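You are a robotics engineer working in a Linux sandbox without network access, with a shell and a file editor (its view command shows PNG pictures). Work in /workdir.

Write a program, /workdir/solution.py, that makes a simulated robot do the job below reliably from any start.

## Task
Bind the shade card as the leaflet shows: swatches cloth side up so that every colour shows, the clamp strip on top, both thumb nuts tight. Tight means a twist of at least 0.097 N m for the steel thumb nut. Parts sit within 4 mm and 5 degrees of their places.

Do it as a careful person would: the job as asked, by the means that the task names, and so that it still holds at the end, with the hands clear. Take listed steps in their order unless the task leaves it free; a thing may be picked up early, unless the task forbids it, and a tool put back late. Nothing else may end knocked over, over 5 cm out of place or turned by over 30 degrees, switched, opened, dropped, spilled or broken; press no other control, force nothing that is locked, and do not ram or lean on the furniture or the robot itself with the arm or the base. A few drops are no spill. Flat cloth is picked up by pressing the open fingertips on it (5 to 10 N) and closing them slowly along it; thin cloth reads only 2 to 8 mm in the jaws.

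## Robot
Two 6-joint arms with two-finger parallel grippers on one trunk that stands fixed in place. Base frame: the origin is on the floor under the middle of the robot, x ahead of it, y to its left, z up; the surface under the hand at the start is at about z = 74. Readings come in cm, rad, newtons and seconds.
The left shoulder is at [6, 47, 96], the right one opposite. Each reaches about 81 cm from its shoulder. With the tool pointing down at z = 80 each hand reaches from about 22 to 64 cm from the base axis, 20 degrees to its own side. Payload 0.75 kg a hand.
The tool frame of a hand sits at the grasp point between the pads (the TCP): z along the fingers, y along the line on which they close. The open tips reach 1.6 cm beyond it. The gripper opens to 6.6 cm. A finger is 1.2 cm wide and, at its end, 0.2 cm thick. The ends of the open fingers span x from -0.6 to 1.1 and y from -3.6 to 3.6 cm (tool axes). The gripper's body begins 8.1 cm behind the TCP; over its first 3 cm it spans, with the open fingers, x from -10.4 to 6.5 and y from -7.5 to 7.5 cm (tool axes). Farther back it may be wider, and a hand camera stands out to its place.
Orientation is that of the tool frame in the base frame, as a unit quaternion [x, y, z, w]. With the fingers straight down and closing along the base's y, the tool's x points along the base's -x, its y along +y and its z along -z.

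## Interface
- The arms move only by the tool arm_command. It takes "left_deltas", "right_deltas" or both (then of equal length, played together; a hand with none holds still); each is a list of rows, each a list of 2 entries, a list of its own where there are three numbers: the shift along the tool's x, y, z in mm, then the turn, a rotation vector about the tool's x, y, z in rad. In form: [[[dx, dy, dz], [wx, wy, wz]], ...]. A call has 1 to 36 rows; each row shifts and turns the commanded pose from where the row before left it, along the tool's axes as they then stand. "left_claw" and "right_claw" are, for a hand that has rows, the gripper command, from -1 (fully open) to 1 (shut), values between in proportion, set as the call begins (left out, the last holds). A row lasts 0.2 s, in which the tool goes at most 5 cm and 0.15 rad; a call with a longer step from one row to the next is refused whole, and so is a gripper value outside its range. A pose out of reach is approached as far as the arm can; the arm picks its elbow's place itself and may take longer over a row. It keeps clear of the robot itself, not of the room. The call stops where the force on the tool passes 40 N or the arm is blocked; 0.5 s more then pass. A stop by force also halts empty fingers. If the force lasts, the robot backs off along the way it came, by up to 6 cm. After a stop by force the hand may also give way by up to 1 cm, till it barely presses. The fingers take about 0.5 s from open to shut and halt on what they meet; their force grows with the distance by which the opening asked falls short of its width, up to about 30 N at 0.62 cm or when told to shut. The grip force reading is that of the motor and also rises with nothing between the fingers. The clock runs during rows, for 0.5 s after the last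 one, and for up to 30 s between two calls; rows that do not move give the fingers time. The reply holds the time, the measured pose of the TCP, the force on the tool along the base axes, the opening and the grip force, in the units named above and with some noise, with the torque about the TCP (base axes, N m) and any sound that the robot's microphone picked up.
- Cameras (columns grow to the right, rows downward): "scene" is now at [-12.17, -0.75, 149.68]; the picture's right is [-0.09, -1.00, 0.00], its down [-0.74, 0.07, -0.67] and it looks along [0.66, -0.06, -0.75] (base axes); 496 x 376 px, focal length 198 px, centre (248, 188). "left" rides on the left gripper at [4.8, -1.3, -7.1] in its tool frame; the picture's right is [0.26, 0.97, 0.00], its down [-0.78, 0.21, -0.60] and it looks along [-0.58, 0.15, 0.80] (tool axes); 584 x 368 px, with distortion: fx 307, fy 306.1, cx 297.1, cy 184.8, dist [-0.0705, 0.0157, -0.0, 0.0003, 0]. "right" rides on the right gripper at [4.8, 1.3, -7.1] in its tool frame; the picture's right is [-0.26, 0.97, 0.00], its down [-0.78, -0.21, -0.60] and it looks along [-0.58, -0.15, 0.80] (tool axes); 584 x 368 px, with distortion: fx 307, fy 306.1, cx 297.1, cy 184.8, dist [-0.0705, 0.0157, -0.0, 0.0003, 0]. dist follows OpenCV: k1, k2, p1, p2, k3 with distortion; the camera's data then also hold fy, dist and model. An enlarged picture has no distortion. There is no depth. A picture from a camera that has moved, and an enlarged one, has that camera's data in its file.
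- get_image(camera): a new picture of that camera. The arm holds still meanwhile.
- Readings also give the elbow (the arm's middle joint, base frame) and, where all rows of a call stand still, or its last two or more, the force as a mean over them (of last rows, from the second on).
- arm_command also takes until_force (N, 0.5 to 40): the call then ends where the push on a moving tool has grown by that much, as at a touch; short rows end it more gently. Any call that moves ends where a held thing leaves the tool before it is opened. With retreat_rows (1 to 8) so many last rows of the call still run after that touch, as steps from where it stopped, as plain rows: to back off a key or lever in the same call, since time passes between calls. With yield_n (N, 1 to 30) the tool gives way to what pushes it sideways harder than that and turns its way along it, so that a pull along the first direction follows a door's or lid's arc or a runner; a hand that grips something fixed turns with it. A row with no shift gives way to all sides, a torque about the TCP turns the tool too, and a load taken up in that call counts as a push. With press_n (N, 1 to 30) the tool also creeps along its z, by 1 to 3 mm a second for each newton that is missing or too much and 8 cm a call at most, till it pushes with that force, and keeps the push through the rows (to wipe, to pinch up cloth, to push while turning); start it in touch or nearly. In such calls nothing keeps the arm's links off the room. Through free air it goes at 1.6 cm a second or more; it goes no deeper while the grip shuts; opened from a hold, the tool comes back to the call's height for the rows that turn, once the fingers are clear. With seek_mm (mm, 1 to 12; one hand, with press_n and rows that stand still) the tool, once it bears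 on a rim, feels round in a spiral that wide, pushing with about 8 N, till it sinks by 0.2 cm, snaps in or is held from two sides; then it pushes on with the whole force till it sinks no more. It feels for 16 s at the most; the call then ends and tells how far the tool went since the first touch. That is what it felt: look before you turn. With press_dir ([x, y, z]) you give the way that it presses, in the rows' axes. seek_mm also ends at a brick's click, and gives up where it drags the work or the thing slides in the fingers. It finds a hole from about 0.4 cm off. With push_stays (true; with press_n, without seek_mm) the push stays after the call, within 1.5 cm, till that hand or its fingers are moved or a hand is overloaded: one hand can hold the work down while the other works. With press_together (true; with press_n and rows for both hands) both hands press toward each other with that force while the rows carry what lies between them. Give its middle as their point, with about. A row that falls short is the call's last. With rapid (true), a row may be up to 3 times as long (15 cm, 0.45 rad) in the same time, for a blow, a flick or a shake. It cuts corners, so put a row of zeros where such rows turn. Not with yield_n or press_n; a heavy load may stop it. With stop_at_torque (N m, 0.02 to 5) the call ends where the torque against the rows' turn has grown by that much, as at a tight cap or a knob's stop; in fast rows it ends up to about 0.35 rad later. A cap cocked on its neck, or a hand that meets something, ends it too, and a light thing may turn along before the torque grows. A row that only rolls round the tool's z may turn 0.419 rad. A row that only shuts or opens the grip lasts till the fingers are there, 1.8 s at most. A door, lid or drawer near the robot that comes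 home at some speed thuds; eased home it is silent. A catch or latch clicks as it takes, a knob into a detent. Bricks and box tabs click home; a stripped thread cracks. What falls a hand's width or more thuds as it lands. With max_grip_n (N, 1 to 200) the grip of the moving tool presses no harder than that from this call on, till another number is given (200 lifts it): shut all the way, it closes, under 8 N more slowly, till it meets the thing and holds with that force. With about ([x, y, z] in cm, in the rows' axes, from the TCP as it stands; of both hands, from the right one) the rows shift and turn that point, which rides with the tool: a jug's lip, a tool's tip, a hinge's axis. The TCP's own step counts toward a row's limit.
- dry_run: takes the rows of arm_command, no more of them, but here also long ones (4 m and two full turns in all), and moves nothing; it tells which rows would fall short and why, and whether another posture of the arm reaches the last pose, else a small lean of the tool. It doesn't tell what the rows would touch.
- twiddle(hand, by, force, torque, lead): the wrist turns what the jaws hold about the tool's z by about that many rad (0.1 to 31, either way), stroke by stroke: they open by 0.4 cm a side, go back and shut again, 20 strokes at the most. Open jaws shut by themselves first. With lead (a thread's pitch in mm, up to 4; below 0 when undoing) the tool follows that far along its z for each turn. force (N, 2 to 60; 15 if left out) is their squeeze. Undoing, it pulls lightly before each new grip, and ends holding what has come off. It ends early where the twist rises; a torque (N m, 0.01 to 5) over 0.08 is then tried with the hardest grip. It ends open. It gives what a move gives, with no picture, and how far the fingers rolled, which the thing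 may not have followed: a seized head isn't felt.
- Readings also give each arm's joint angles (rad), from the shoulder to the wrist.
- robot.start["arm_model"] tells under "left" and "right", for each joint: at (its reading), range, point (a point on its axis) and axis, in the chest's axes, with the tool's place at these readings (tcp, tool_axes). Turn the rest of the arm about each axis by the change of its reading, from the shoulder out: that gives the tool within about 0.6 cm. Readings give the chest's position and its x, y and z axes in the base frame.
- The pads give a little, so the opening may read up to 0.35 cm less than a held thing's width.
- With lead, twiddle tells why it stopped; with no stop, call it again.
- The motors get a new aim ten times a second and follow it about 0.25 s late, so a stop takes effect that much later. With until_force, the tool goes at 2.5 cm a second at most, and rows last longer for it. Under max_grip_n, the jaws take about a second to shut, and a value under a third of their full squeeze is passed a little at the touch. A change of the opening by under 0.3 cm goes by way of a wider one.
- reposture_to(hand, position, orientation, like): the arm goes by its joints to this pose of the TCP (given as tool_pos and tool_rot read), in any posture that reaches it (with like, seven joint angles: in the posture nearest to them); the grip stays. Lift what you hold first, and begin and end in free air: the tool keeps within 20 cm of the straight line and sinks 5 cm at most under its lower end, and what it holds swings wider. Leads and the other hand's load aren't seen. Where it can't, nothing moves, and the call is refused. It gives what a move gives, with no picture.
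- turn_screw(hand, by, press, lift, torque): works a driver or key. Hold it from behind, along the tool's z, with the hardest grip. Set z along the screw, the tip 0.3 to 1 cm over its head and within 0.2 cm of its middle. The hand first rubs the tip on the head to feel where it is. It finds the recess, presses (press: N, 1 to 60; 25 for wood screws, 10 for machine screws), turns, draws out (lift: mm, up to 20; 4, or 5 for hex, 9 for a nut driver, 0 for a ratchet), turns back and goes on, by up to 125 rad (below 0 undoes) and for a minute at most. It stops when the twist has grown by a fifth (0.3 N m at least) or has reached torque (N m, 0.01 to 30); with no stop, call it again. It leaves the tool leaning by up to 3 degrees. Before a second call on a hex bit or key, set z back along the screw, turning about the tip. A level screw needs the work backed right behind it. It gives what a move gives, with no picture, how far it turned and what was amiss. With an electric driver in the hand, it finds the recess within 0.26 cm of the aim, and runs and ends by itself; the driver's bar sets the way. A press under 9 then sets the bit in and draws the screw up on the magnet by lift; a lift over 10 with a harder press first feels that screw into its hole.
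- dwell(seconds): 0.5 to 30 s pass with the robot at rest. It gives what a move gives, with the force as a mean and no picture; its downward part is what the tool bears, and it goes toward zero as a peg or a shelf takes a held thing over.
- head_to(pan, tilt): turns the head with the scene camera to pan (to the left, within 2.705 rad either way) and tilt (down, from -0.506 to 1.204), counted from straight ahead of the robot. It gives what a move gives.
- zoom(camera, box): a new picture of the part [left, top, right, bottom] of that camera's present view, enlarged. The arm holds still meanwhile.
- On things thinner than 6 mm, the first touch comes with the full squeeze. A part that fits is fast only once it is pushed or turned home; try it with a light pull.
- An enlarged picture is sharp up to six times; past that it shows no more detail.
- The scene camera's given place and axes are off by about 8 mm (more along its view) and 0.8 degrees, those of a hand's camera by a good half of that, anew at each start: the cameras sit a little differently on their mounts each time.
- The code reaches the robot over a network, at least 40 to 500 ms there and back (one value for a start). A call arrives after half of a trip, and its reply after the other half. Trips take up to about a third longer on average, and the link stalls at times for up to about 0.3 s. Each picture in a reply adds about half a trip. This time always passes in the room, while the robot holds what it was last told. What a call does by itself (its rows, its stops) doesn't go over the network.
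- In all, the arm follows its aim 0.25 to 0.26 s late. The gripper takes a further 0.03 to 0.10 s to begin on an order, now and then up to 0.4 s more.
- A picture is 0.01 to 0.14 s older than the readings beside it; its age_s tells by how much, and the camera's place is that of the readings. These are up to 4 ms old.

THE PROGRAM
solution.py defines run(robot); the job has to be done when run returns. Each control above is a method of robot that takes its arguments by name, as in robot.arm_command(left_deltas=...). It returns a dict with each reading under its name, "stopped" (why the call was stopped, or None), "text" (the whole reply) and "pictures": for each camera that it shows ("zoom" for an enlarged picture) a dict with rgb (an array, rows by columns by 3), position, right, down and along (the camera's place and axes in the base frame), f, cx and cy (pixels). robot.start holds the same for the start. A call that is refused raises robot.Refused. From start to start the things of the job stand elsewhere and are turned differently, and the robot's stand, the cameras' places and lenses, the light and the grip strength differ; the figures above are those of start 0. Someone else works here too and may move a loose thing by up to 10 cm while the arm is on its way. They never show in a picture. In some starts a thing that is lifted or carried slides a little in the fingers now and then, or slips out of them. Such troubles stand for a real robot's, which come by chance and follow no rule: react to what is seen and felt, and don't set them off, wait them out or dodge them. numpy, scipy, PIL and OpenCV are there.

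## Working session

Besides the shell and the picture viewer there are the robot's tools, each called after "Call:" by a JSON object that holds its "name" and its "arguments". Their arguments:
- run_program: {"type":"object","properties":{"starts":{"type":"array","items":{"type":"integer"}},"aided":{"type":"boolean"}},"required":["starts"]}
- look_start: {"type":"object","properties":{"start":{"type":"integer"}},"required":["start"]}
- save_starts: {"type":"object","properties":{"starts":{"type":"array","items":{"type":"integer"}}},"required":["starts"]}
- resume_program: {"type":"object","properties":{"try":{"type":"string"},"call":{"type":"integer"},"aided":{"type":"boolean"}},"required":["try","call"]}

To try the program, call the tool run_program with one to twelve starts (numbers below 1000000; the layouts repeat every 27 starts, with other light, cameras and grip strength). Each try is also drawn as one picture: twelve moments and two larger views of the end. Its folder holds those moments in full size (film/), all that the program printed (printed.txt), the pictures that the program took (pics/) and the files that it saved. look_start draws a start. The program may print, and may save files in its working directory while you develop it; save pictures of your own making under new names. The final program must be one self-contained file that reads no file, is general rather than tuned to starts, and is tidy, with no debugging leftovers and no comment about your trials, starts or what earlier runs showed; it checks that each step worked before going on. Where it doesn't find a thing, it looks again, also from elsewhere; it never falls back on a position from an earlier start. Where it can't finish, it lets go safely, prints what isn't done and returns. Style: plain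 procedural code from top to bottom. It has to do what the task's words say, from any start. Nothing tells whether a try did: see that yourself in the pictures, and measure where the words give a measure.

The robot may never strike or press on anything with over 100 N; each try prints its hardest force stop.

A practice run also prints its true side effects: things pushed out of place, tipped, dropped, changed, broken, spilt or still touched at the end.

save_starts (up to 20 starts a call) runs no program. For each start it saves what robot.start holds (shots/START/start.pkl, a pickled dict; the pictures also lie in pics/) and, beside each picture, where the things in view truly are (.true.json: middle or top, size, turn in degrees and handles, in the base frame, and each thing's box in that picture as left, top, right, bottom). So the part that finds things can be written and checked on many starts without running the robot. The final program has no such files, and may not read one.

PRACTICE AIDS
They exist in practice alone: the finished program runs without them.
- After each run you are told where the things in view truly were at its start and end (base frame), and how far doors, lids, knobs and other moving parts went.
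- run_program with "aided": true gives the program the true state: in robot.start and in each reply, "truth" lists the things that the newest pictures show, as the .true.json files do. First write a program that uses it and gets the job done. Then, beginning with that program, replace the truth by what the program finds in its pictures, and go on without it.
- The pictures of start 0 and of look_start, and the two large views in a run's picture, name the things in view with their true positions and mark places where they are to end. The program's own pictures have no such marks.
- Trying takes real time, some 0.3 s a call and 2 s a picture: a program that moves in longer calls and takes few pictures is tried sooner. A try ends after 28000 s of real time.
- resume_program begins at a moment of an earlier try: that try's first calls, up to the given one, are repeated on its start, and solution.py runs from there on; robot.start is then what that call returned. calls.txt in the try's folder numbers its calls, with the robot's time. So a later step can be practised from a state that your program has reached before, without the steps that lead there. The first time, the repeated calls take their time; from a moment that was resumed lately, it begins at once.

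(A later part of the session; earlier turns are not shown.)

```bash
cd /workdir && cat > tl.py <<'E'
import json,pickle,glob
for s in range(27):
    th={}
    for c in ['scene','left','right']:
        d=json.load(open(f'shots/{s}/pics/000_{c}.true.json'))
        for t in d['things']:
            k=(t['name'],tuple(t['centre']))
            if k not in th:
                th[k]=t
    d=pickle.load(open(f'shots/{s}/start.pkl','rb'))
    o=f'{s}: '
    for k,t in th.items():
        if t['name'] in ('shade card base','steel thumb nut','swatch board'):
            o+=f"{t['name'].split()[-1]} {t['centre']} {t['yaw']:.0f} t{t['tilt']} | "
    print(o, d['left_tool_pos'], d['right_tool_pos'])
E
python3 tl.py
cat > solution.py <<'E'
def run(robot):
    robot.zoom(camera="scene", box=[170, 100, 270, 175])
    robot.zoom(camera="scene", box=[175, 105, 225, 143])
    robot.zoom(camera="scene", box=[215, 105, 265, 143])
    robot.zoom(camera="scene", box=[120, 140, 230, 230])
    robot.zoom(camera="scene", box=[220, 140, 330, 230])
    robot.zoom(camera="left", box=[100, 240, 320, 368])
    robot.zoom(camera="left", box=[170, 120, 400, 270])
    robot.zoom(camera="right", box=[240, 150, 420, 260])
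    robot.zoom(camera="right", box=[310, 20, 420, 110])
E
```

```text
0: base [55.0, 3.0, 77.3] -90 t0 | nut [66.1, -35.1, 75.9] 132 t0 | nut [42.5, -21.1, 75.9] -129 t0 | board [55.0, 3.0, 75.2] -90 t0 |  [28.18, 6.95, 104.63] [38.73, -25.11, 102.11]
1: base [55.0, 3.0, 77.3] -90 t0 | nut [52.2, -5.9, 75.9] 19 t0 | nut [47.2, -38.3, 75.9] 151 t0 | board [55.0, 3.0, 75.2] -90 t0 |  [28.69, 4.32, 105.84] [43.74, -27.65, 98.84]
2: base [57.4, 0.8, 77.3] -83 t0 | nut [37.5, -35.7, 74.7] 88 t90 | nut [67.8, -17.4, 75.9] -56 t0 | board [55.0, 3.0, 75.2] -90 t0 |  [33.0, 12.91, 104.28] [34.55, -23.54, 108.36]
3: base [57.4, 2.5, 77.3] -56 t0 | nut [52.1, -37.4, 75.9] -144 t0 | board [54.7, 2.5, 75.2] -90 t0 |  [34.97, 5.41, 98.7] [42.52, -32.8, 103.76]
4: base [40.6, 3.5, 77.3] 78 t0 | nut [57.5, -1.2, 75.9] -85 t0 | board [51.6, 5.7, 75.2] -91 t0 |  [34.14, 9.29, 102.77] [32.2, -14.7, 104.79]
5: base [50.5, 0.8, 77.3] -106 t0 | nut [42.0, -10.6, 75.9] -108 t0 | nut [65.5, -10.9, 75.9] -96 t0 | board [53.5, 2.6, 75.2] -90 t0 |  [34.7, 7.31, 102.67] [31.69, -15.82, 102.92]
6: base [32.4, 12.5, 77.0] 10 t9 | nut [59.1, -37.2, 74.7] 6 t90 | nut [65.6, -13.5, 75.9] 125 t0 | board [50.9, 7.4, 75.2] -87 t0 |  [27.46, 9.32, 107.37] [33.02, -12.65, 100.12]
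7: base [43.8, 2.2, 77.3] 73 t0 | nut [54.6, -27.5, 75.9] 19 t0 | board [52.5, 3.3, 75.2] -88 t0 |  [34.65, 6.97, 96.34] [37.01, -27.2, 99.52]
8: base [57.2, 3.8, 77.3] 87 t0 | nut [38.6, -6.5, 75.9] 116 t0 | nut [59.7, -30.6, 75.9] 74 t0 | board [51.9, 2.4, 75.2] -94 t0 |  [33.97, 10.05, 103.4] [40.67, -24.42, 101.45]
9: base [38.2, -2.2, 77.3] -103 t5 | nut [39.4, -13.8, 75.9] 180 t0 | nut [43.3, -31.2, 75.9] -117 t0 | board [54.6, -0.2, 75.2] -89 t0 |  [28.76, 3.34, 105.52] [38.47, -27.93, 108.06]
10: base [37.4, 1.0, 77.2] 96 t5 | nut [61.4, -40.4, 75.9] -163 t0 | nut [37.2, -31.3, 74.7] -89 t90 | board [55.0, 3.0, 75.2] -90 t0 |  [34.78, 6.74, 101.33] [36.43, -20.48, 100.13]
11: base [46.4, 3.1, 77.3] -91 t0 | nut [55.2, -26.2, 75.9] 170 t0 | nut [67.6, -31.7, 75.9] 57 t0 | board [54.1, 3.8, 75.2] -90 t0 |  [27.71, 8.59, 108.27] [35.71, -21.8, 105.45]
12: base [41.6, 7.5, 77.3] 110 t0 | nut [42.2, -5.0, 75.9] 27 t0 | nut [38.1, -11.7, 75.9] 71 t0 | board [53.9, 6.3, 75.2] -90 t0 |  [33.56, 11.35, 105.29] [37.29, -18.98, 102.21]
13: base [33.6, -4.4, 76.9] 12 t6 | nut [59.0, -10.7, 75.9] -96 t0 | nut [61.1, -36.8, 75.9] 48 t0 | board [53.8, 5.9, 75.2] -91 t0 |  [35.26, 3.24, 99.69] [43.51, -37.25, 103.27]
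14: base [46.2, 2.7, 77.3] -92 t0 | nut [59.5, -28.0, 75.9] -99 t0 | nut [58.2, -5.1, 75.9] -4 t0 | board [55.0, 3.0, 75.2] -90 t0 |  [34.35, 8.72, 102.33] [31.65, -15.89, 107.65]
15: base [55.0, 3.0, 77.3] -90 t0 | nut [41.1, -26.0, 75.9] -168 t0 | nut [58.6, -5.2, 75.9] 131 t0 | board [55.0, 3.0, 75.2] -90 t0 |  [33.27, 11.99, 99.65] [30.69, -17.74, 109.12]
16: base [51.6, 8.1, 77.3] -93 t0 | nut [42.1, -38.3, 75.9] -127 t0 | board [53.5, 5.1, 75.2] -89 t0 |  [33.19, 12.28, 103.25] [34.68, -23.34, 99.64]
17: base [44.7, 2.5, 77.3] 96 t0 | nut [49.1, -38.1, 75.9] -29 t0 | nut [57.8, -10.1, 75.9] 20 t0 | board [51.9, 3.8, 75.2] -91 t0 |  [27.74, 8.67, 106.77] [38.88, -23.12, 100.55]
18: base [57.1, -3.0, 77.3] 100 t0 | nut [64.8, -39.8, 75.9] 65 t0 | nut [38.5, -20.3, 75.9] -153 t0 | board [53.8, -1.8, 75.2] -90 t0 |  [28.48, 5.57, 104.65] [40.57, -34.24, 103.38]
19: base [37.2, 13.3, 77.1] 170 t9 | nut [65.7, -35.9, 75.9] -178 t0 | nut [47.0, -26.2, 75.9] 178 t0 | board [54.3, 5.7, 75.2] -90 t0 |  [26.3, 12.29, 106.98] [32.66, -13.6, 102.44]
20: base [45.2, -3.4, 77.3] -90 t0 | nut [60.9, -35.8, 75.9] -76 t0 | nut [60.6, -17.9, 75.9] -115 t0 | board [51.6, 1.0, 75.2] -92 t0 |  [34.58, 7.34, 98.95] [38.48, -24.06, 103.32]
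21: base [55.0, 3.0, 77.3] -90 t0 | nut [50.2, -34.0, 75.9] -101 t0 | nut [36.7, -32.1, 74.7] -66 t0 | board [55.0, 3.0, 75.2] -90 t0 |  [33.39, 11.71, 100.67] [35.18, -22.63, 104.82]
22: base [55.0, 3.0, 77.3] -90 t0 | nut [53.4, -29.2, 75.9] -175 t0 | nut [40.4, -36.6, 75.9] 146 t0 | board [55.0, 3.0, 75.2] -90 t0 |  [34.48, 8.19, 102.03] [37.77, -24.36, 98.78]
23: base [36.9, -1.6, 77.1] 19 t7 | nut [37.4, -34.4, 74.7] 167 t0 | nut [51.2, -29.3, 75.9] 91 t0 | board [55.0, 3.0, 75.2] -90 t0 |  [34.69, 7.0, 100.48] [33.31, -25.34, 105.09]
24: base [55.8, 5.8, 77.3] 77 t0 | nut [40.8, 0.5, 75.9] -46 t0 | nut [41.4, -13.3, 75.9] 98 t0 | board [51.3, 5.7, 75.2] -87 t0 |  [32.38, 14.4, 103.0] [32.41, -14.31, 103.61]
25: base [50.0, 4.3, 77.3] -105 t0 | nut [59.2, -25.4, 75.9] 168 t0 | nut [53.2, -32.8, 75.9] -180 t0 | board [54.5, 5.3, 75.2] -90 t0 |  [34.43, 8.33, 103.27] [35.02, -22.87, 108.5]
26: base [46.1, 4.2, 77.3] -93 t0 | nut [49.3, -31.1, 75.9] 126 t0 | nut [45.7, -37.1, 75.9] -144 t0 | board [53.1, 6.3, 75.2] -92 t0 |  [27.56, 9.04, 106.38] [35.69, -21.75, 104.2]
```

Call:
{"name": "run_program", "arguments": {"starts": [0]}}

```text
start 0: the program ran to its end; ended at 2 s after 9 calls; force stops 0; side effects: none; picture: runs/003_start0/film.png
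truly, at the start (base frame, cm): shade card base middle [55.0, 3.0, 77.3], turned -90.0 degrees; blue swatch middle [55.0, -22.0, 76.6], turned -90.0 degrees; red swatch middle [55.0, 17.5, 76.6], turned -90.0 degrees; green swatch middle [53.0, 37.5, 76.6], turned -90.0 degrees; yellow swatch middle [52.0, -11.5, 76.6], turned -90.0 degrees; grey swatch middle [51.0, 27.5, 76.6], turned -90.0 degrees; clamp strip middle [59.0, -33.0, 76.6], turned -90.0 degrees; steel thumb nut middle [66.1, -35.1, 75.9], turned 132.0 degrees; steel thumb nut middle [42.5, -21.1, 75.9], turned -129.0 degrees; pink face towel middle [44.4, -52.6, 76.3], its own corners [[52.6, -52.9, 75.7], [50.3, -60.6, 74.7], [46.8, -62.8, 75.8], [36.8, -45.2, 81.9]], 38% lying open; swatch board middle [55.0, 3.0, 75.2], turned -90.0 degrees; towel basket middle [54.5, -53.6, 77.0], turned -90.0 degrees
truly, at the end (base frame, cm): shade card base middle [55.0, 3.0, 77.3], turned -90.0 degrees; blue swatch middle [55.0, -22.0, 76.6], turned -90.0 degrees; red swatch middle [55.0, 17.5, 76.6], turned -90.0 degrees; green swatch middle [53.0, 37.5, 76.6], turned -90.0 degrees; yellow swatch middle [52.0, -11.5, 76.6], turned -90.0 degrees; grey swatch middle [51.0, 27.5, 76.6], turned -90.0 degrees; clamp strip middle [59.0, -33.0, 76.6], turned -90.0 degrees; steel thumb nut middle [66.1, -35.1, 75.9], turned 132.0 degrees; steel thumb nut middle [42.5, -21.1, 75.9], turned -129.0 degrees; pink face towel middle [44.4, -52.6, 76.3], its own corners [[52.6, -52.9, 75.7], [50.3, -60.6, 74.7], [46.8, -62.8, 75.8], [36.8, -45.2, 81.9]], 38% lying open; swatch board middle [55.0, 3.0, 75.2], turned -90.0 degrees; towel basket middle [54.5, -53.6, 77.0], turned -90.0 degrees
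```

```bash
cd /workdir && ls -R runs; cat runs/003_start0/calls.txt; cat runs/003_start0/pics/001*.json; python3 -c "
from PIL import Image; import glob
for f in sorted(glob.glob('runs/003_start0/pics/*.png')): print(f, Image.open(f).size)"
```

```text
runs:
003_start0

runs/003_start0:
calls.txt
film
film.png
pics
printed.txt
solution.py

runs/003_start0/film:
00_0s.png
01_0s.png
02_0s.png
03_0s.png
04_0s.png
05_0s.png
06_2s.png
07_2s.png
08_2s.png
09_2s.png
10_2s.png
11_2s.png

runs/003_start0/pics:
000_left.json
000_left.png
000_right.json
000_right.png
000_scene.json
000_scene.png
001_zoom.json
001_zoom.png
002_zoom.json
002_zoom.png
003_zoom.json
003_zoom.png
004_zoom.json
004_zoom.png
005_zoom.json
005_zoom.png
006_zoom.json
006_zoom.png
007_zoom.json
007_zoom.png
008_zoom.json
008_zoom.png
009_zoom.json
009_zoom.png
1 0.1 s zoom
2 0.3 s zoom
3 0.5 s zoom
4 0.7 s zoom
5 0.9 s zoom
6 1.1 s zoom
7 1.3 s zoom
8 1.5 s zoom
9 1.7 s zoom
{"position": [-12.17, -0.75, 149.68], "right": [-0.0874, -0.9962, 0.0], "down": [-0.7426, 0.0652, -0.6665], "along": [0.664, -0.0583, -0.7455], "f": 981.3, "cx": 386.9, "cy": 438.5, "age_s": 0.021}runs/003_start0/pics/000_left.png (584, 368)
runs/003_start0/pics/000_right.png (584, 368)
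runs/003_start0/pics/000_scene.png (496, 376)
runs/003_start0/pics/001_zoom.png (496, 376)
runs/003_start0/pics/002_zoom.png (496, 376)
runs/003_start0/pics/003_zoom.png (496, 376)
runs/003_start0/pics/004_zoom.png (496, 376)
runs/003_start0/pics/005_zoom.png (496, 376)
runs/003_start0/pics/006_zoom.png (584, 372)
runs/003_start0/pics/007_zoom.png (584, 372)
runs/003_start0/pics/008_zoom.png (584, 372)
runs/003_start0/pics/009_zoom.png (584, 372)
```

View /workdir/runs/003_start0/film.png

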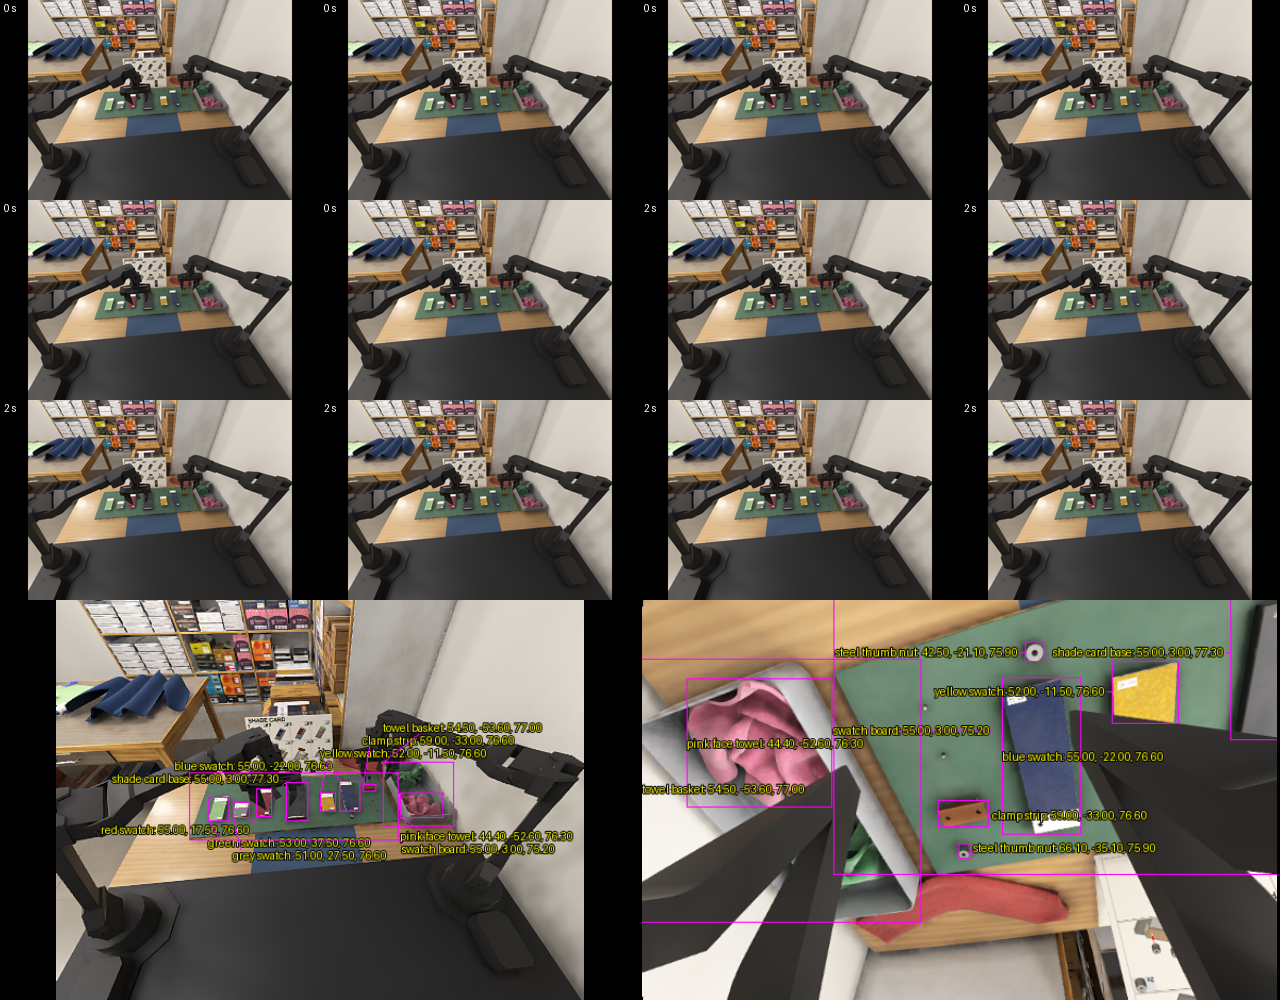

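```bash
cd /workdir && cat > mont.py <<'E'
import sys
from PIL import Image, ImageDraw
def mont(files,out,cols=2,scale=1.0):
    ims=[Image.open(f).convert('RGB') if isinstance(f,str) else Image.fromarray(f) for f in files]
    ims=[i.resize((int(i.width*scale),int(i.height*scale)),Image.LANCZOS) for i in ims]
    w=max(i.width for i in ims);h=max(i.height for i in ims)
    rows=(len(ims)+cols-1)//cols
    M=Image.new('RGB',(w*cols,h*rows))
    d=ImageDraw.Draw(M)
    for k,i in enumerate(ims):
        M.paste(i,((k%cols)*w,(k//cols)*h))
        if isinstance(files[k],str): d.text(((k%cols)*w+2,(k//cols)*h+2),'/'.join(files[k].split('/')[-3:]).replace('pics/',''),fill=(255,255,0))
    M.save(out)
if __name__=='__main__':
    mont(sys.argv[4:],sys.argv[1],int(sys.argv[2]),float(sys.argv[3]))
E
python3 mont.py m.png 3 1 runs/003_start0/pics/00[1-9]_zoom.png
```

```text
(no output)
```

View /workdir/m.png

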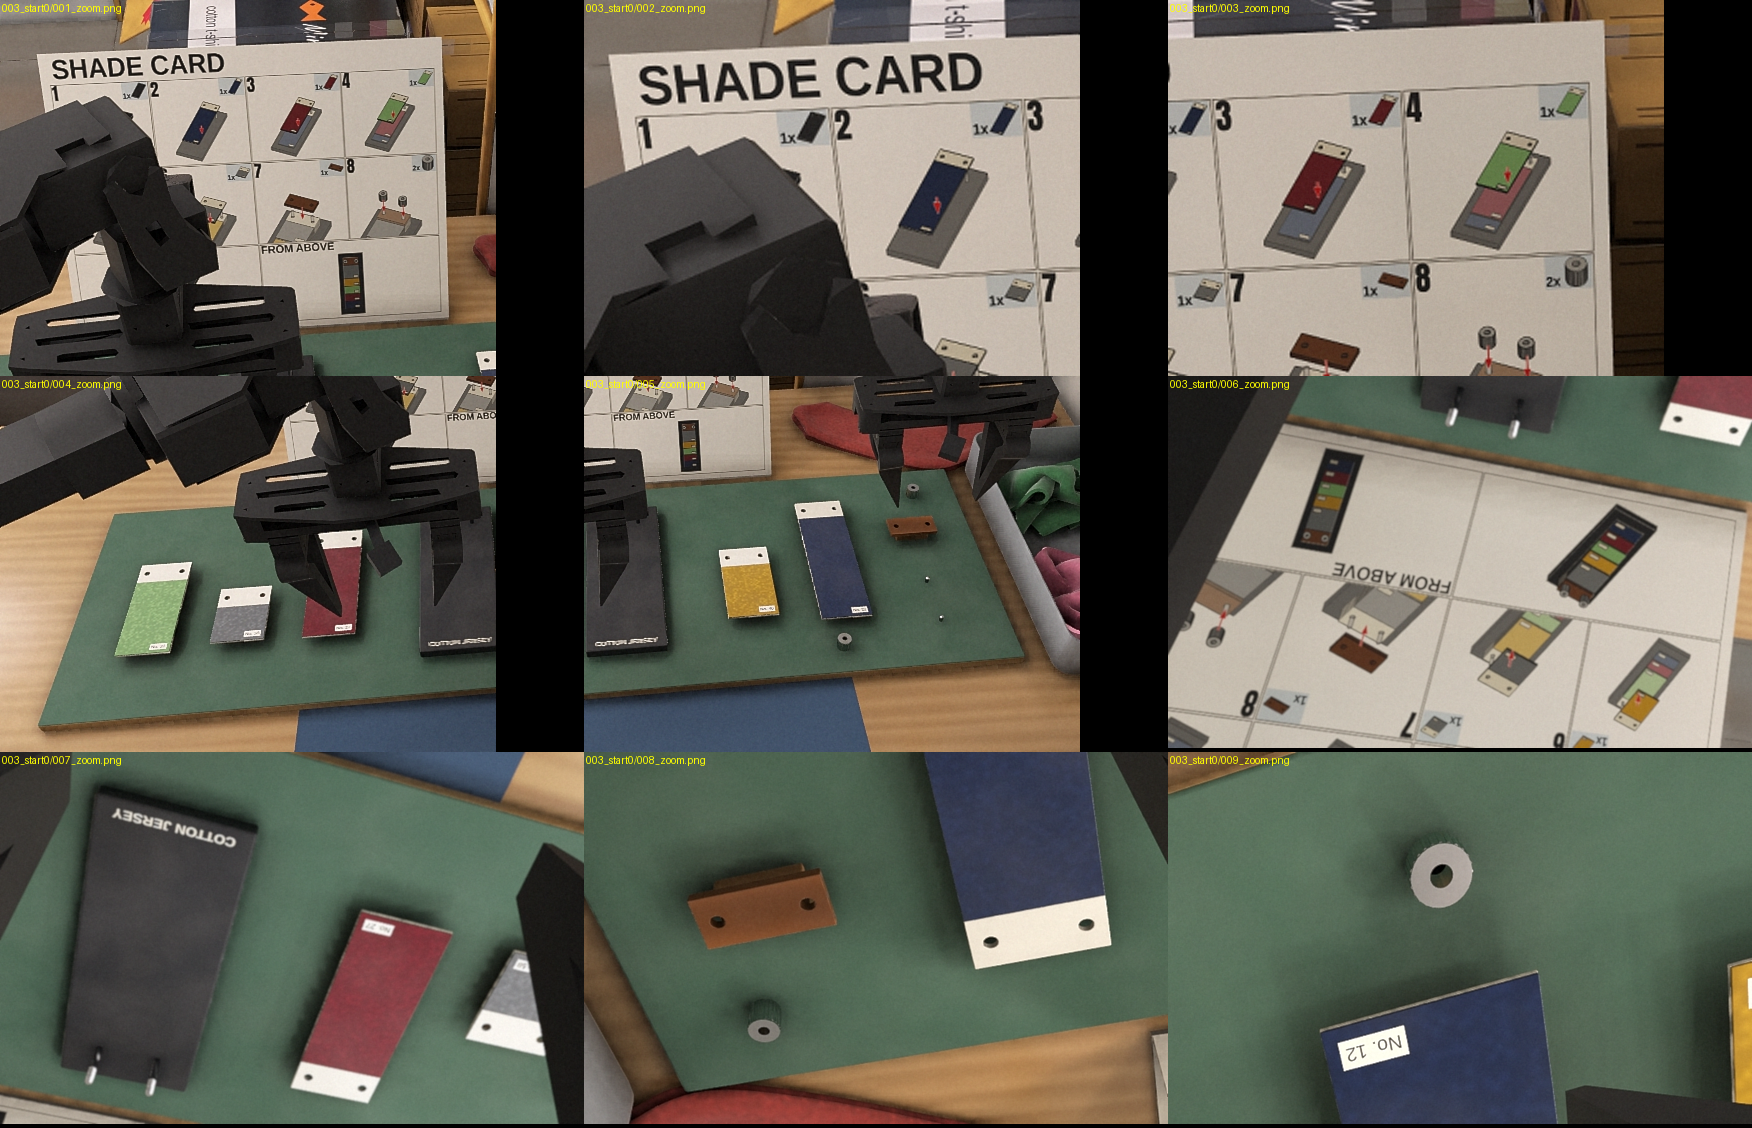

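```bash
cd /workdir && python3 - <<'E'
import pickle, numpy as np, cv2
from mont import mont
ims=[]
for s in range(27):
    d=pickle.load(open(f'shots/{s}/start.pkl','rb'))
    im=d['pictures']['scene']['rgb'][100:270,100:380].copy()
    im=cv2.resize(im,None,fx=1.6,fy=1.6,interpolation=cv2.INTER_CUBIC)
    cv2.putText(im,str(s),(5,20),0,0.7,(255,255,0),2)
    ims.append(im)
    p=d['pictures']
    print(s,p['scene']['position'],p['scene']['f'],p['scene']['rgb'].shape,p['left']['f'],p['left']['cx'],p['left']['cy'],p['right']['f'],p['left']['rgb'].shape,d['head pan, tilt'],d['chest position'],p['left']['dist'], d['arm_model']['left']['point'][0])
mont(ims,'m.png',4)
E
```

```text
0 [-12.17  -0.75 149.68] 197.8 (376, 496, 3) 307.0 297.1 184.8 307.0 (368, 584, 3) [-0.087, 0.841] [0.01, -0.01, 96.0] [-0.0705  0.0157 -0.      0.0003  0.    ] [6.0, 47.0, -4.8]
1 [-1.2630e+01  4.0000e-02  1.4901e+02] 234.0 (376, 496, 3) 307.0 297.1 184.8 307.0 (368, 584, 3) [0.005, 0.922] [-0.01, -0.0, 96.0] [-0.0705  0.0157 -0.      0.0003  0.    ] [6.0, 47.0, -4.8]
2 [-13.51   0.24 148.06] 188.3 (376, 496, 3) 307.0 297.1 184.8 307.0 (368, 584, 3) [0.033, 1.045] [0.01, -0.02, 96.01] [-0.0705  0.0157 -0.      0.0003  0.    ] [6.0, 47.0, -4.8]
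3 [-12.    0.3 149.9] 238.3 (376, 496, 3) 307.0 297.1 184.8 307.0 (368, 584, 3) [0.035, 0.815] [-0.0, -0.01, 96.0] [-0.0705  0.0157 -0.      0.0003  0.    ] [6.0, 47.0, -4.8]
4 [-12.7    1.07 149.01] 221.3 (376, 496, 3) 307.0 297.1 184.8 307.0 (368, 584, 3) [0.133, 0.922] [-0.01, -0.01, 96.02] [-0.0705  0.0157 -0.      0.0003  0.    ] [6.0, 47.0, -4.8]
5 [-12.74   0.88 148.93] 236.5 (376, 496, 3) 307.0 297.1 184.8 307.0 (368, 584, 3) [0.112, 0.93] [0.01, -0.0, 96.01] [-0.0705  0.0157 -0.      0.0003  0.    ] [6.0, 47.0, -4.8]
6 [-1.1870e+01  7.0000e-02  1.5009e+02] 206.0 (376, 496, 3) 307.0 297.1 184.8 307.0 (368, 584, 3) [0.007, 0.794] [-0.01, 0.02, 95.99] [-0.0705  0.0157 -0.      0.0003  0.    ] [6.0, 47.0, -4.81]
7 [-13.69   0.54 147.9 ] 211.9 (376, 496, 3) 307.0 297.1 184.8 307.0 (368, 584, 3) [0.077, 1.068] [0.01, -0.01, 96.02] [-0.0705  0.0157 -0.      0.0003  0.    ] [6.0, 47.0, -4.8]
8 [-11.96   1.64 150.19] 195.8 (376, 496, 3) 307.0 297.1 184.8 307.0 (368, 584, 3) [0.185, 0.782] [-0.0, -0.0, 95.99] [-0.0705  0.0157 -0.      0.0003  0.    ] [6.0, 47.0, -4.8]
9 [-12.95   0.51 148.66] 228.5 (376, 496, 3) 307.0 297.1 184.8 307.0 (368, 584, 3) [0.066, 0.965] [0.01, -0.01, 95.98] [-0.0705  0.0157 -0.      0.0003  0.    ] [6.0, 47.0, -4.8]
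10 [-12.63   1.5  149.18] 203.7 (376, 496, 3) 307.0 297.1 184.8 307.0 (368, 584, 3) [0.183, 0.901] [0.01, 0.01, 96.01] [-0.0705  0.0157 -0.      0.0003  0.    ] [6.0, 47.0, -4.8]
11 [-12.29   1.   149.53] 215.0 (376, 496, 3) 307.0 297.1 184.8 307.0 (368, 584, 3) [0.119, 0.857] [-0.01, 0.01, 95.99] [-0.0705  0.0157 -0.      0.0003  0.    ] [6.0, 47.0, -4.8]
12 [-12.39   0.35 149.33] 257.9 (376, 496, 3) 307.0 297.1 184.8 307.0 (368, 584, 3) [0.042, 0.881] [0.01, -0.01, 95.99] [-0.0705  0.0157 -0.      0.0003  0.    ] [6.0, 47.0, -4.81]
13 [-13.81  -0.39 147.78] 197.5 (376, 496, 3) 307.0 297.1 184.8 307.0 (368, 584, 3) [-0.058, 1.086] [0.0, 0.01, 96.0] [-0.0705  0.0157 -0.      0.0003  0.    ] [6.0, 47.0, -4.8]
14 [-1.1240e+01 -3.0000e-02  1.5127e+02] 192.2 (376, 496, 3) 307.0 297.1 184.8 307.0 (368, 584, 3) [-0.003, 0.663] [-0.01, 0.01, 96.0] [-0.0705  0.0157 -0.      0.0003  0.    ] [6.0, 47.0, -4.8]
15 [-12.4   -0.69 149.36] 234.1 (376, 496, 3) 307.0 297.1 184.8 307.0 (368, 584, 3) [-0.084, 0.88] [0.01, 0.0, 96.0] [-0.0705  0.0157 -0.      0.0003  0.    ] [6.0, 47.0, -4.81]
16 [-12.71   0.64 148.95] 221.5 (376, 496, 3) 307.0 297.1 184.8 307.0 (368, 584, 3) [0.08, 0.929] [0.01, 0.02, 96.0] [-0.0705  0.0157 -0.      0.0003  0.    ] [6.0, 47.0, -4.8]
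17 [-13.39   0.57 148.2 ] 245.4 (376, 496, 3) 307.0 297.1 184.8 307.0 (368, 584, 3) [0.077, 1.028] [-0.01, -0.01, 96.0] [-0.0705  0.0157 -0.      0.0003  0.    ] [6.0, 47.0, -4.8]
18 [-12.64  -0.39 149.01] 232.3 (376, 496, 3) 307.0 297.1 184.8 307.0 (368, 584, 3) [-0.047, 0.922] [-0.0, 0.0, 96.0] [-0.0705  0.0157 -0.      0.0003  0.    ] [6.0, 47.0, -4.81]
19 [-11.96   0.21 149.96] 185.7 (376, 496, 3) 307.0 297.1 184.8 307.0 (368, 584, 3) [0.023, 0.808] [-0.01, -0.01, 95.99] [-0.0705  0.0157 -0.      0.0003  0.    ] [6.0, 47.0, -4.8]
20 [-11.51  -0.26 150.73] 207.0 (376, 496, 3) 307.0 297.1 184.8 307.0 (368, 584, 3) [-0.03, 0.723] [0.0, -0.0, 96.0] [-0.0705  0.0157 -0.      0.0003  0.    ] [6.0, 47.0, -4.8]
21 [-13.94   1.53 147.81] 203.4 (376, 496, 3) 307.0 297.1 184.8 307.0 (368, 584, 3) [0.222, 1.08] [0.01, -0.01, 96.02] [-0.0705  0.0157 -0.      0.0003  0.    ] [6.0, 47.0, -4.8]
22 [-11.28   0.98 151.33] 192.4 (376, 496, 3) 307.0 297.1 184.8 307.0 (368, 584, 3) [0.103, 0.66] [-0.01, -0.01, 96.01] [-0.0705  0.0157 -0.      0.0003  0.    ] [6.0, 47.0, -4.8]
23 [-13.02  -0.57 148.58] 254.3 (376, 496, 3) 307.0 297.1 184.8 307.0 (368, 584, 3) [-0.075, 0.976] [-0.0, 0.0, 95.99] [-0.0705  0.0157 -0.      0.0003  0.    ] [6.0, 47.0, -4.8]
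24 [-12.4    1.91 149.6 ] 239.8 (376, 496, 3) 307.0 297.1 184.8 307.0 (368, 584, 3) [0.225, 0.85] [0.0, -0.01, 95.99] [-0.0705  0.0157 -0.      0.0003  0.    ] [6.0, 47.0, -4.8]
25 [-11.59   1.21 150.73] 254.2 (376, 496, 3) 307.0 297.1 184.8 307.0 (368, 584, 3) [0.131, 0.723] [0.01, 0.01, 95.99] [-0.0705  0.0157 -0.      0.0003  0.    ] [6.0, 47.0, -4.8]
26 [-11.85   1.81 150.44] 190.3 (376, 496, 3) 307.0 297.1 184.8 307.0 (368, 584, 3) [0.202, 0.754] [-0.0, -0.01, 96.0] [-0.0705  0.0157 -0.      0.0003  0.    ] [6.0, 47.0, -4.8]
```

View /workdir/m.png

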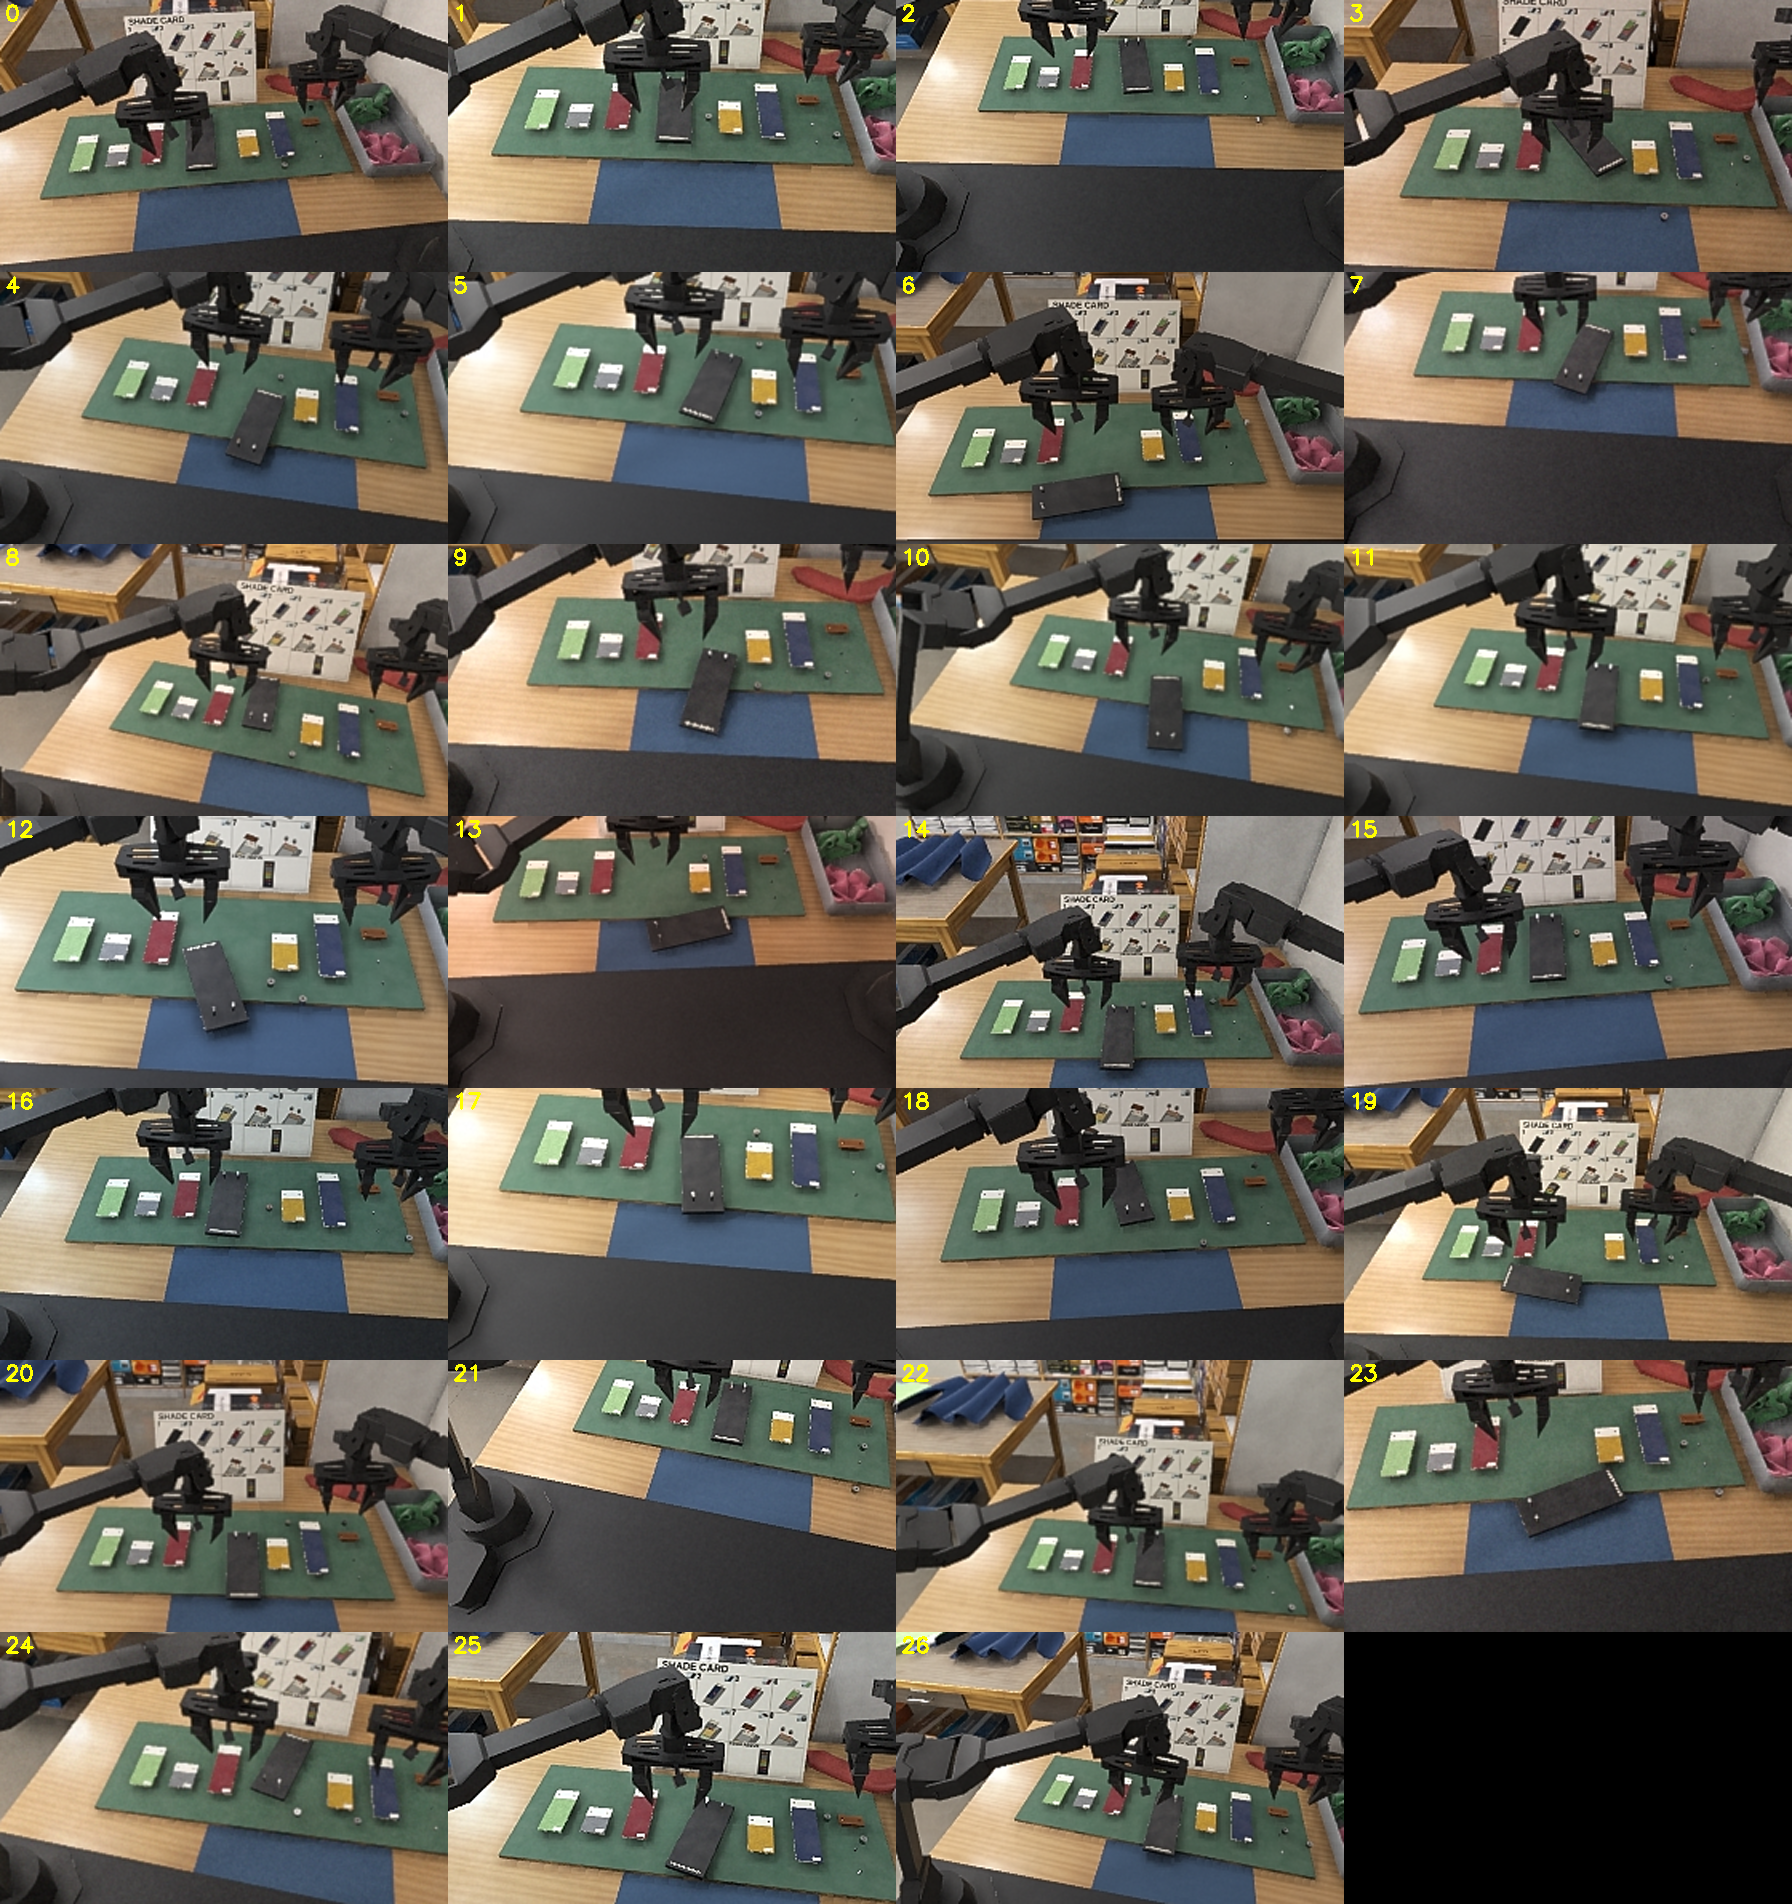

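```bash
cd /workdir
python3 - <<'E'
import pickle, numpy as np
from scipy.spatial.transform import Rotation as Rot
np.set_printoptions(precision=3,suppress=True,linewidth=150)
for s in [0,1,5,9]:
    d=pickle.load(open(f'shots/{s}/start.pkl','rb'))
    for h in ['left','right']:
        m=d['arm_model'][h]
        P=np.array(m['point']);A=np.array(m['axis']);at=np.array(m['at'])
        T=np.eye(4);pts=[];ax=[]
        for i in range(7):
            pts.append(T[:3,:3]@P[i]+T[:3,3]);ax.append(T[:3,:3]@A[i])
            R=Rot.from_rotvec(A[i]*(-at[i])).as_matrix()
            E=np.eye(4);E[:3,:3]=R;E[:3,3]=P[i]-R@P[i]
            T=T@E
        print(s,h,np.array(pts)[3:].ravel(),'tcp',T[:3,:3]@m['tcp']+T[:3,3])
        if s==0: print(np.array(ax), T[:3,:3]@np.array(m['tool_axes']).T, T[:3,:3]@np.array(m['tool_axes']))
E
cat > solution.py <<'E'
import time, pickle, numpy as np
def run(robot):
    log=[]
    def go(name, **k):
        t=time.time()
        r=getattr(robot,name)(**k)
        print(name, {a:(b if not isinstance(b,list) else (len(b),b[0])) for a,b in k.items()}, 'real %.2f'%(time.time()-t), 't',r['time'], list(r['pictures']), r['right_tool_pos'], r['right_joint angles'], r['right_force'], r['stopped'])
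        log.append((name,k,{a:b for a,b in r.items() if a!='pictures'}))
        return r
    Z=[0,0,0]
    r=go('arm_command', right_deltas=[[Z,Z]])
    print(r['text']); print(r.keys())
    go('arm_command', right_deltas=[[[0,0,20],Z]]*5)
    go('arm_command', right_deltas=[[Z,Z]])
    go('arm_command', right_deltas=[[Z,Z]]*3)
    for i in range(8): go('arm_command', right_deltas=[[[0,1,0],Z]])
    for i in range(12): go('arm_command', right_deltas=[[[0,-1,0],Z]])
    for i in range(12): go('arm_command', right_deltas=[[[0,0,-1],Z]])
    r=go('dwell',seconds=3)
    print(r['text'])
    r=go('get_image',camera='right')
    print(r['text'])
    r=robot.dry_run(right_deltas=[[[-400,0,0],Z]])
    print(r)
E
```

```text
0 left [11.954 47.    29.997 11.959 47.003 49.996 11.957 46.998 59.999 11.954 46.998 70.48 ] tcp [11.952 47.006 79.971]
[[ 0.  0. -1.]
 [-0.  1.  0.]
 [ 0.  0.  0.]
 [-0.  1. -0.]
 [-0. -0. -1.]
 [-0.  1. -0.]
 [-0. -0. -1.]] [[ 1.     0.001 -0.001]
 [-0.001  1.     0.   ]
 [ 0.001 -0.     1.   ]] [[ 1.     0.001 -0.013]
 [-0.001  1.     0.   ]
 [ 0.013 -0.     1.   ]]
0 right [ 11.955 -46.996  30.004  11.96  -47.005  50.003  11.953 -46.998  60.004  11.949 -47.003  70.484] tcp [ 11.942 -47.003  79.985]
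[[ 0.  0.  1.]
 [ 0.  1.  0.]
 [ 0.  0.  0.]
 [ 0.  1. -0.]
 [-0. -0.  1.]
 [-0.  1.  0.]
 [-0. -0.  1.]] [[ 1.    -0.001 -0.001]
 [ 0.001  1.    -0.   ]
 [ 0.001  0.     1.   ]] [[ 1.    -0.001 -0.017]
 [ 0.001  1.    -0.   ]
 [ 0.017  0.     1.   ]]
1 left [11.958 47.003 29.998 11.952 46.997 49.995 11.949 46.998 59.996 11.948 47.    70.478] tcp [11.942 47.003 79.979]
1 right [ 11.957 -46.995  30.     11.957 -47.005  50.001  11.958 -47.002  59.995  11.951 -47.002  70.465] tcp [ 11.946 -47.007  79.966]
5 left [11.95  46.998 30.    11.953 47.004 50.007 11.964 46.996 60.008 11.964 46.999 70.479] tcp [11.959 47.004 79.981]
5 right [ 11.958 -46.998  30.002  11.958 -46.994  49.998  11.962 -47.     59.996  11.956 -47.001  70.467] tcp [ 11.95  -47.007  79.968]
9 left [11.949 46.999 29.999 11.949 46.998 50.001 11.945 47.001 60.006 11.942 47.001 70.487] tcp [11.938 47.003 79.988]
9 right [ 11.955 -47.     29.997  11.953 -46.998  49.998  11.957 -46.997  59.998  11.957 -46.997  70.468] tcp [ 11.947 -47.003  79.969]
```

Call:
{"name": "run_program", "arguments": {"starts": [0], "aided": true}}

```text
start 0: the program crashed; ended at 35 s after 38 calls; force stops 0; side effects: none; picture: runs/004_start0/film.png
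truly, at the start (base frame, cm): shade card base middle [55.0, 3.0, 77.3], turned -90.0 degrees; blue swatch middle [55.0, -22.0, 76.6], turned -90.0 degrees; red swatch middle [55.0, 17.5, 76.6], turned -90.0 degrees; green swatch middle [53.0, 37.5, 76.6], turned -90.0 degrees; yellow swatch middle [52.0, -11.5, 76.6], turned -90.0 degrees; grey swatch middle [51.0, 27.5, 76.6], turned -90.0 degrees; clamp strip middle [59.0, -33.0, 76.6], turned -90.0 degrees; steel thumb nut middle [66.1, -35.1, 75.9], turned 132.0 degrees; steel thumb nut middle [42.5, -21.1, 75.9], turned -129.0 degrees; pink face towel middle [44.4, -52.6, 76.3], its own corners [[52.6, -52.9, 75.7], [50.3, -60.6, 74.7], [46.8, -62.8, 75.8], [36.8, -45.2, 81.9]], 38% lying open; swatch board middle [55.0, 3.0, 75.2], turned -90.0 degrees; towel basket middle [54.5, -53.6, 77.0], turned -90.0 degrees
truly, at the end (base frame, cm): shade card base middle [55.0, 3.0, 77.3], turned -90.0 degrees; blue swatch middle [55.0, -22.0, 76.6], turned -90.0 degrees; red swatch middle [55.0, 17.5, 76.6], turned -90.0 degrees; green swatch middle [53.0, 37.5, 76.6], turned -90.0 degrees; yellow swatch middle [52.0, -11.5, 76.6], turned -90.0 degrees; grey swatch middle [51.0, 27.5, 76.6], turned -90.0 degrees; clamp strip middle [59.0, -33.0, 76.6], turned -90.0 degrees; steel thumb nut middle [66.1, -35.1, 75.9], turned 132.0 degrees; steel thumb nut middle [42.5, -21.1, 75.9], turned -129.0 degrees; pink face towel middle [44.4, -52.6, 76.3], its own corners [[52.6, -52.9, 75.7], [50.3, -60.6, 74.7], [46.8, -62.8, 75.8], [36.8, -45.2, 81.9]], 38% lying open; towel basket middle [54.5, -53.6, 77.0], turned -90.0 degrees; swatch board middle [55.0, 3.0, 75.2], turned -90.0 degrees; green face towel middle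 [63.2, -54.0, 76.9], its own corners [[57.7, -46.2, 75.7], [62.2, -53.4, 74.7], [71.9, -62.7, 79.5], [63.5, -44.5, 76.9]], 29% lying open
4 t 28.1 [] [38.55, -25.63, 92.1] [0.583, 0.208, 0.0, 1.778, -0.002, 1.183, 0.583] [-0.6, 0.8, -5.2] None
arm_command {'right_deltas': (1, [[0, 0, -1], [0, 0, 0]])} real 0.84 t 28.9 [] [38.49, -25.65, 92.19] [0.583, 0.206, 0.0, 1.775, -0.002, 1.19, 0.583] [-0.7, -0.9, -5.9] None
arm_command {'right_deltas': (1, [[0, 0, -1], [0, 0, 0]])} real 0.76 t 29.7 [] [38.52, -25.65, 92.25] [0.581, 0.206, 0.0, 1.773, -0.002, 1.192, 0.583] [-1.2, -0.8, -5.5] None
arm_command {'right_deltas': (1, [[0, 0, -1], [0, 0, 0]])} real 0.73 t 30.6 [] [38.47, -25.68, 92.28] [0.581, 0.206, 0.0, 1.772, -0.002, 1.196, 0.583] [-0.1, -0.6, -5.7] None
arm_command {'right_deltas': (1, [[0, 0, -1], [0, 0, 0]])} real 1.17 t 31.4 [] [38.47, -25.69, 92.34] [0.581, 0.206, 0.0, 1.772, -0.002, 1.197, 0.583] [-0.9, -0.4, -5.8] None
dwell {'seconds': 3} real 2.39 t 35.1 [] [38.52, -25.64, 92.46] [0.581, 0.204, 0.0, 1.768, -0.002, 1.199, 0.583] [0.3, 1.1, -5.1] None
time: 35.1
left_tool_pos: [28.12, 7.0, 104.67]
left_tool_rot: [0.0, 1.0, 0.007, -0.005]
left_force: [-0.7, 0.6, 0.6]
left_mean force: [-0.28, 0.28, 0.08]
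left_wrist_torque: [0.01, 0.01, 0.01]
left_grip_width: 6.6
left_gripper_force: 0.1
left_joint angles: [1.065, 0.361, 0.0, 1.121, 0.002, 1.677, 1.065]
left_elbow: [13.81, 32.8, 122.0]
right_tool_pos: [38.52, -25.64, 92.46]
right_tool_rot: [0.001, 1.0, -0.009, -0.011]
right_force: [0.3, 1.1, -5.1]
right_mean force: [0.1, 0.45, -5.46]
right_wrist_torque: [0.08, -0.18, 0.0]
right_grip_width: 6.6
right_gripper_force: 0.1
right_joint angles: [0.581, 0.204, 0.0, 1.768, -0.002, 1.199, 0.583]
right_elbow: [16.01, -40.48, 124.21]
chest position: [0.01, -0.01, 96.0]
chest axes: [[1.0, 0.0, 0.0], [0.0, 1.0, 0.0], [0.0, 0.0, 1.0]]
head pan, tilt: [-0.087, 0.841]
Traceback (most recent call last):
  File "solution.py", line 21, in run
    r=go('get_image',camera='right')
  File "solution.py", line 7, in go
    print(name, {a:(b if not isinstance(b,list) else (len(b),b[0])) for a,b in k.items()}, 'real %.2f'%(time.time()-t), 't',r['time'], list(r['pictures']), r['right_tool_pos'], r['right_joint angles'], r['right_force'], r['stopped'])
                                                                                                                            ~^^^^^^^^
KeyError: 'time'
```

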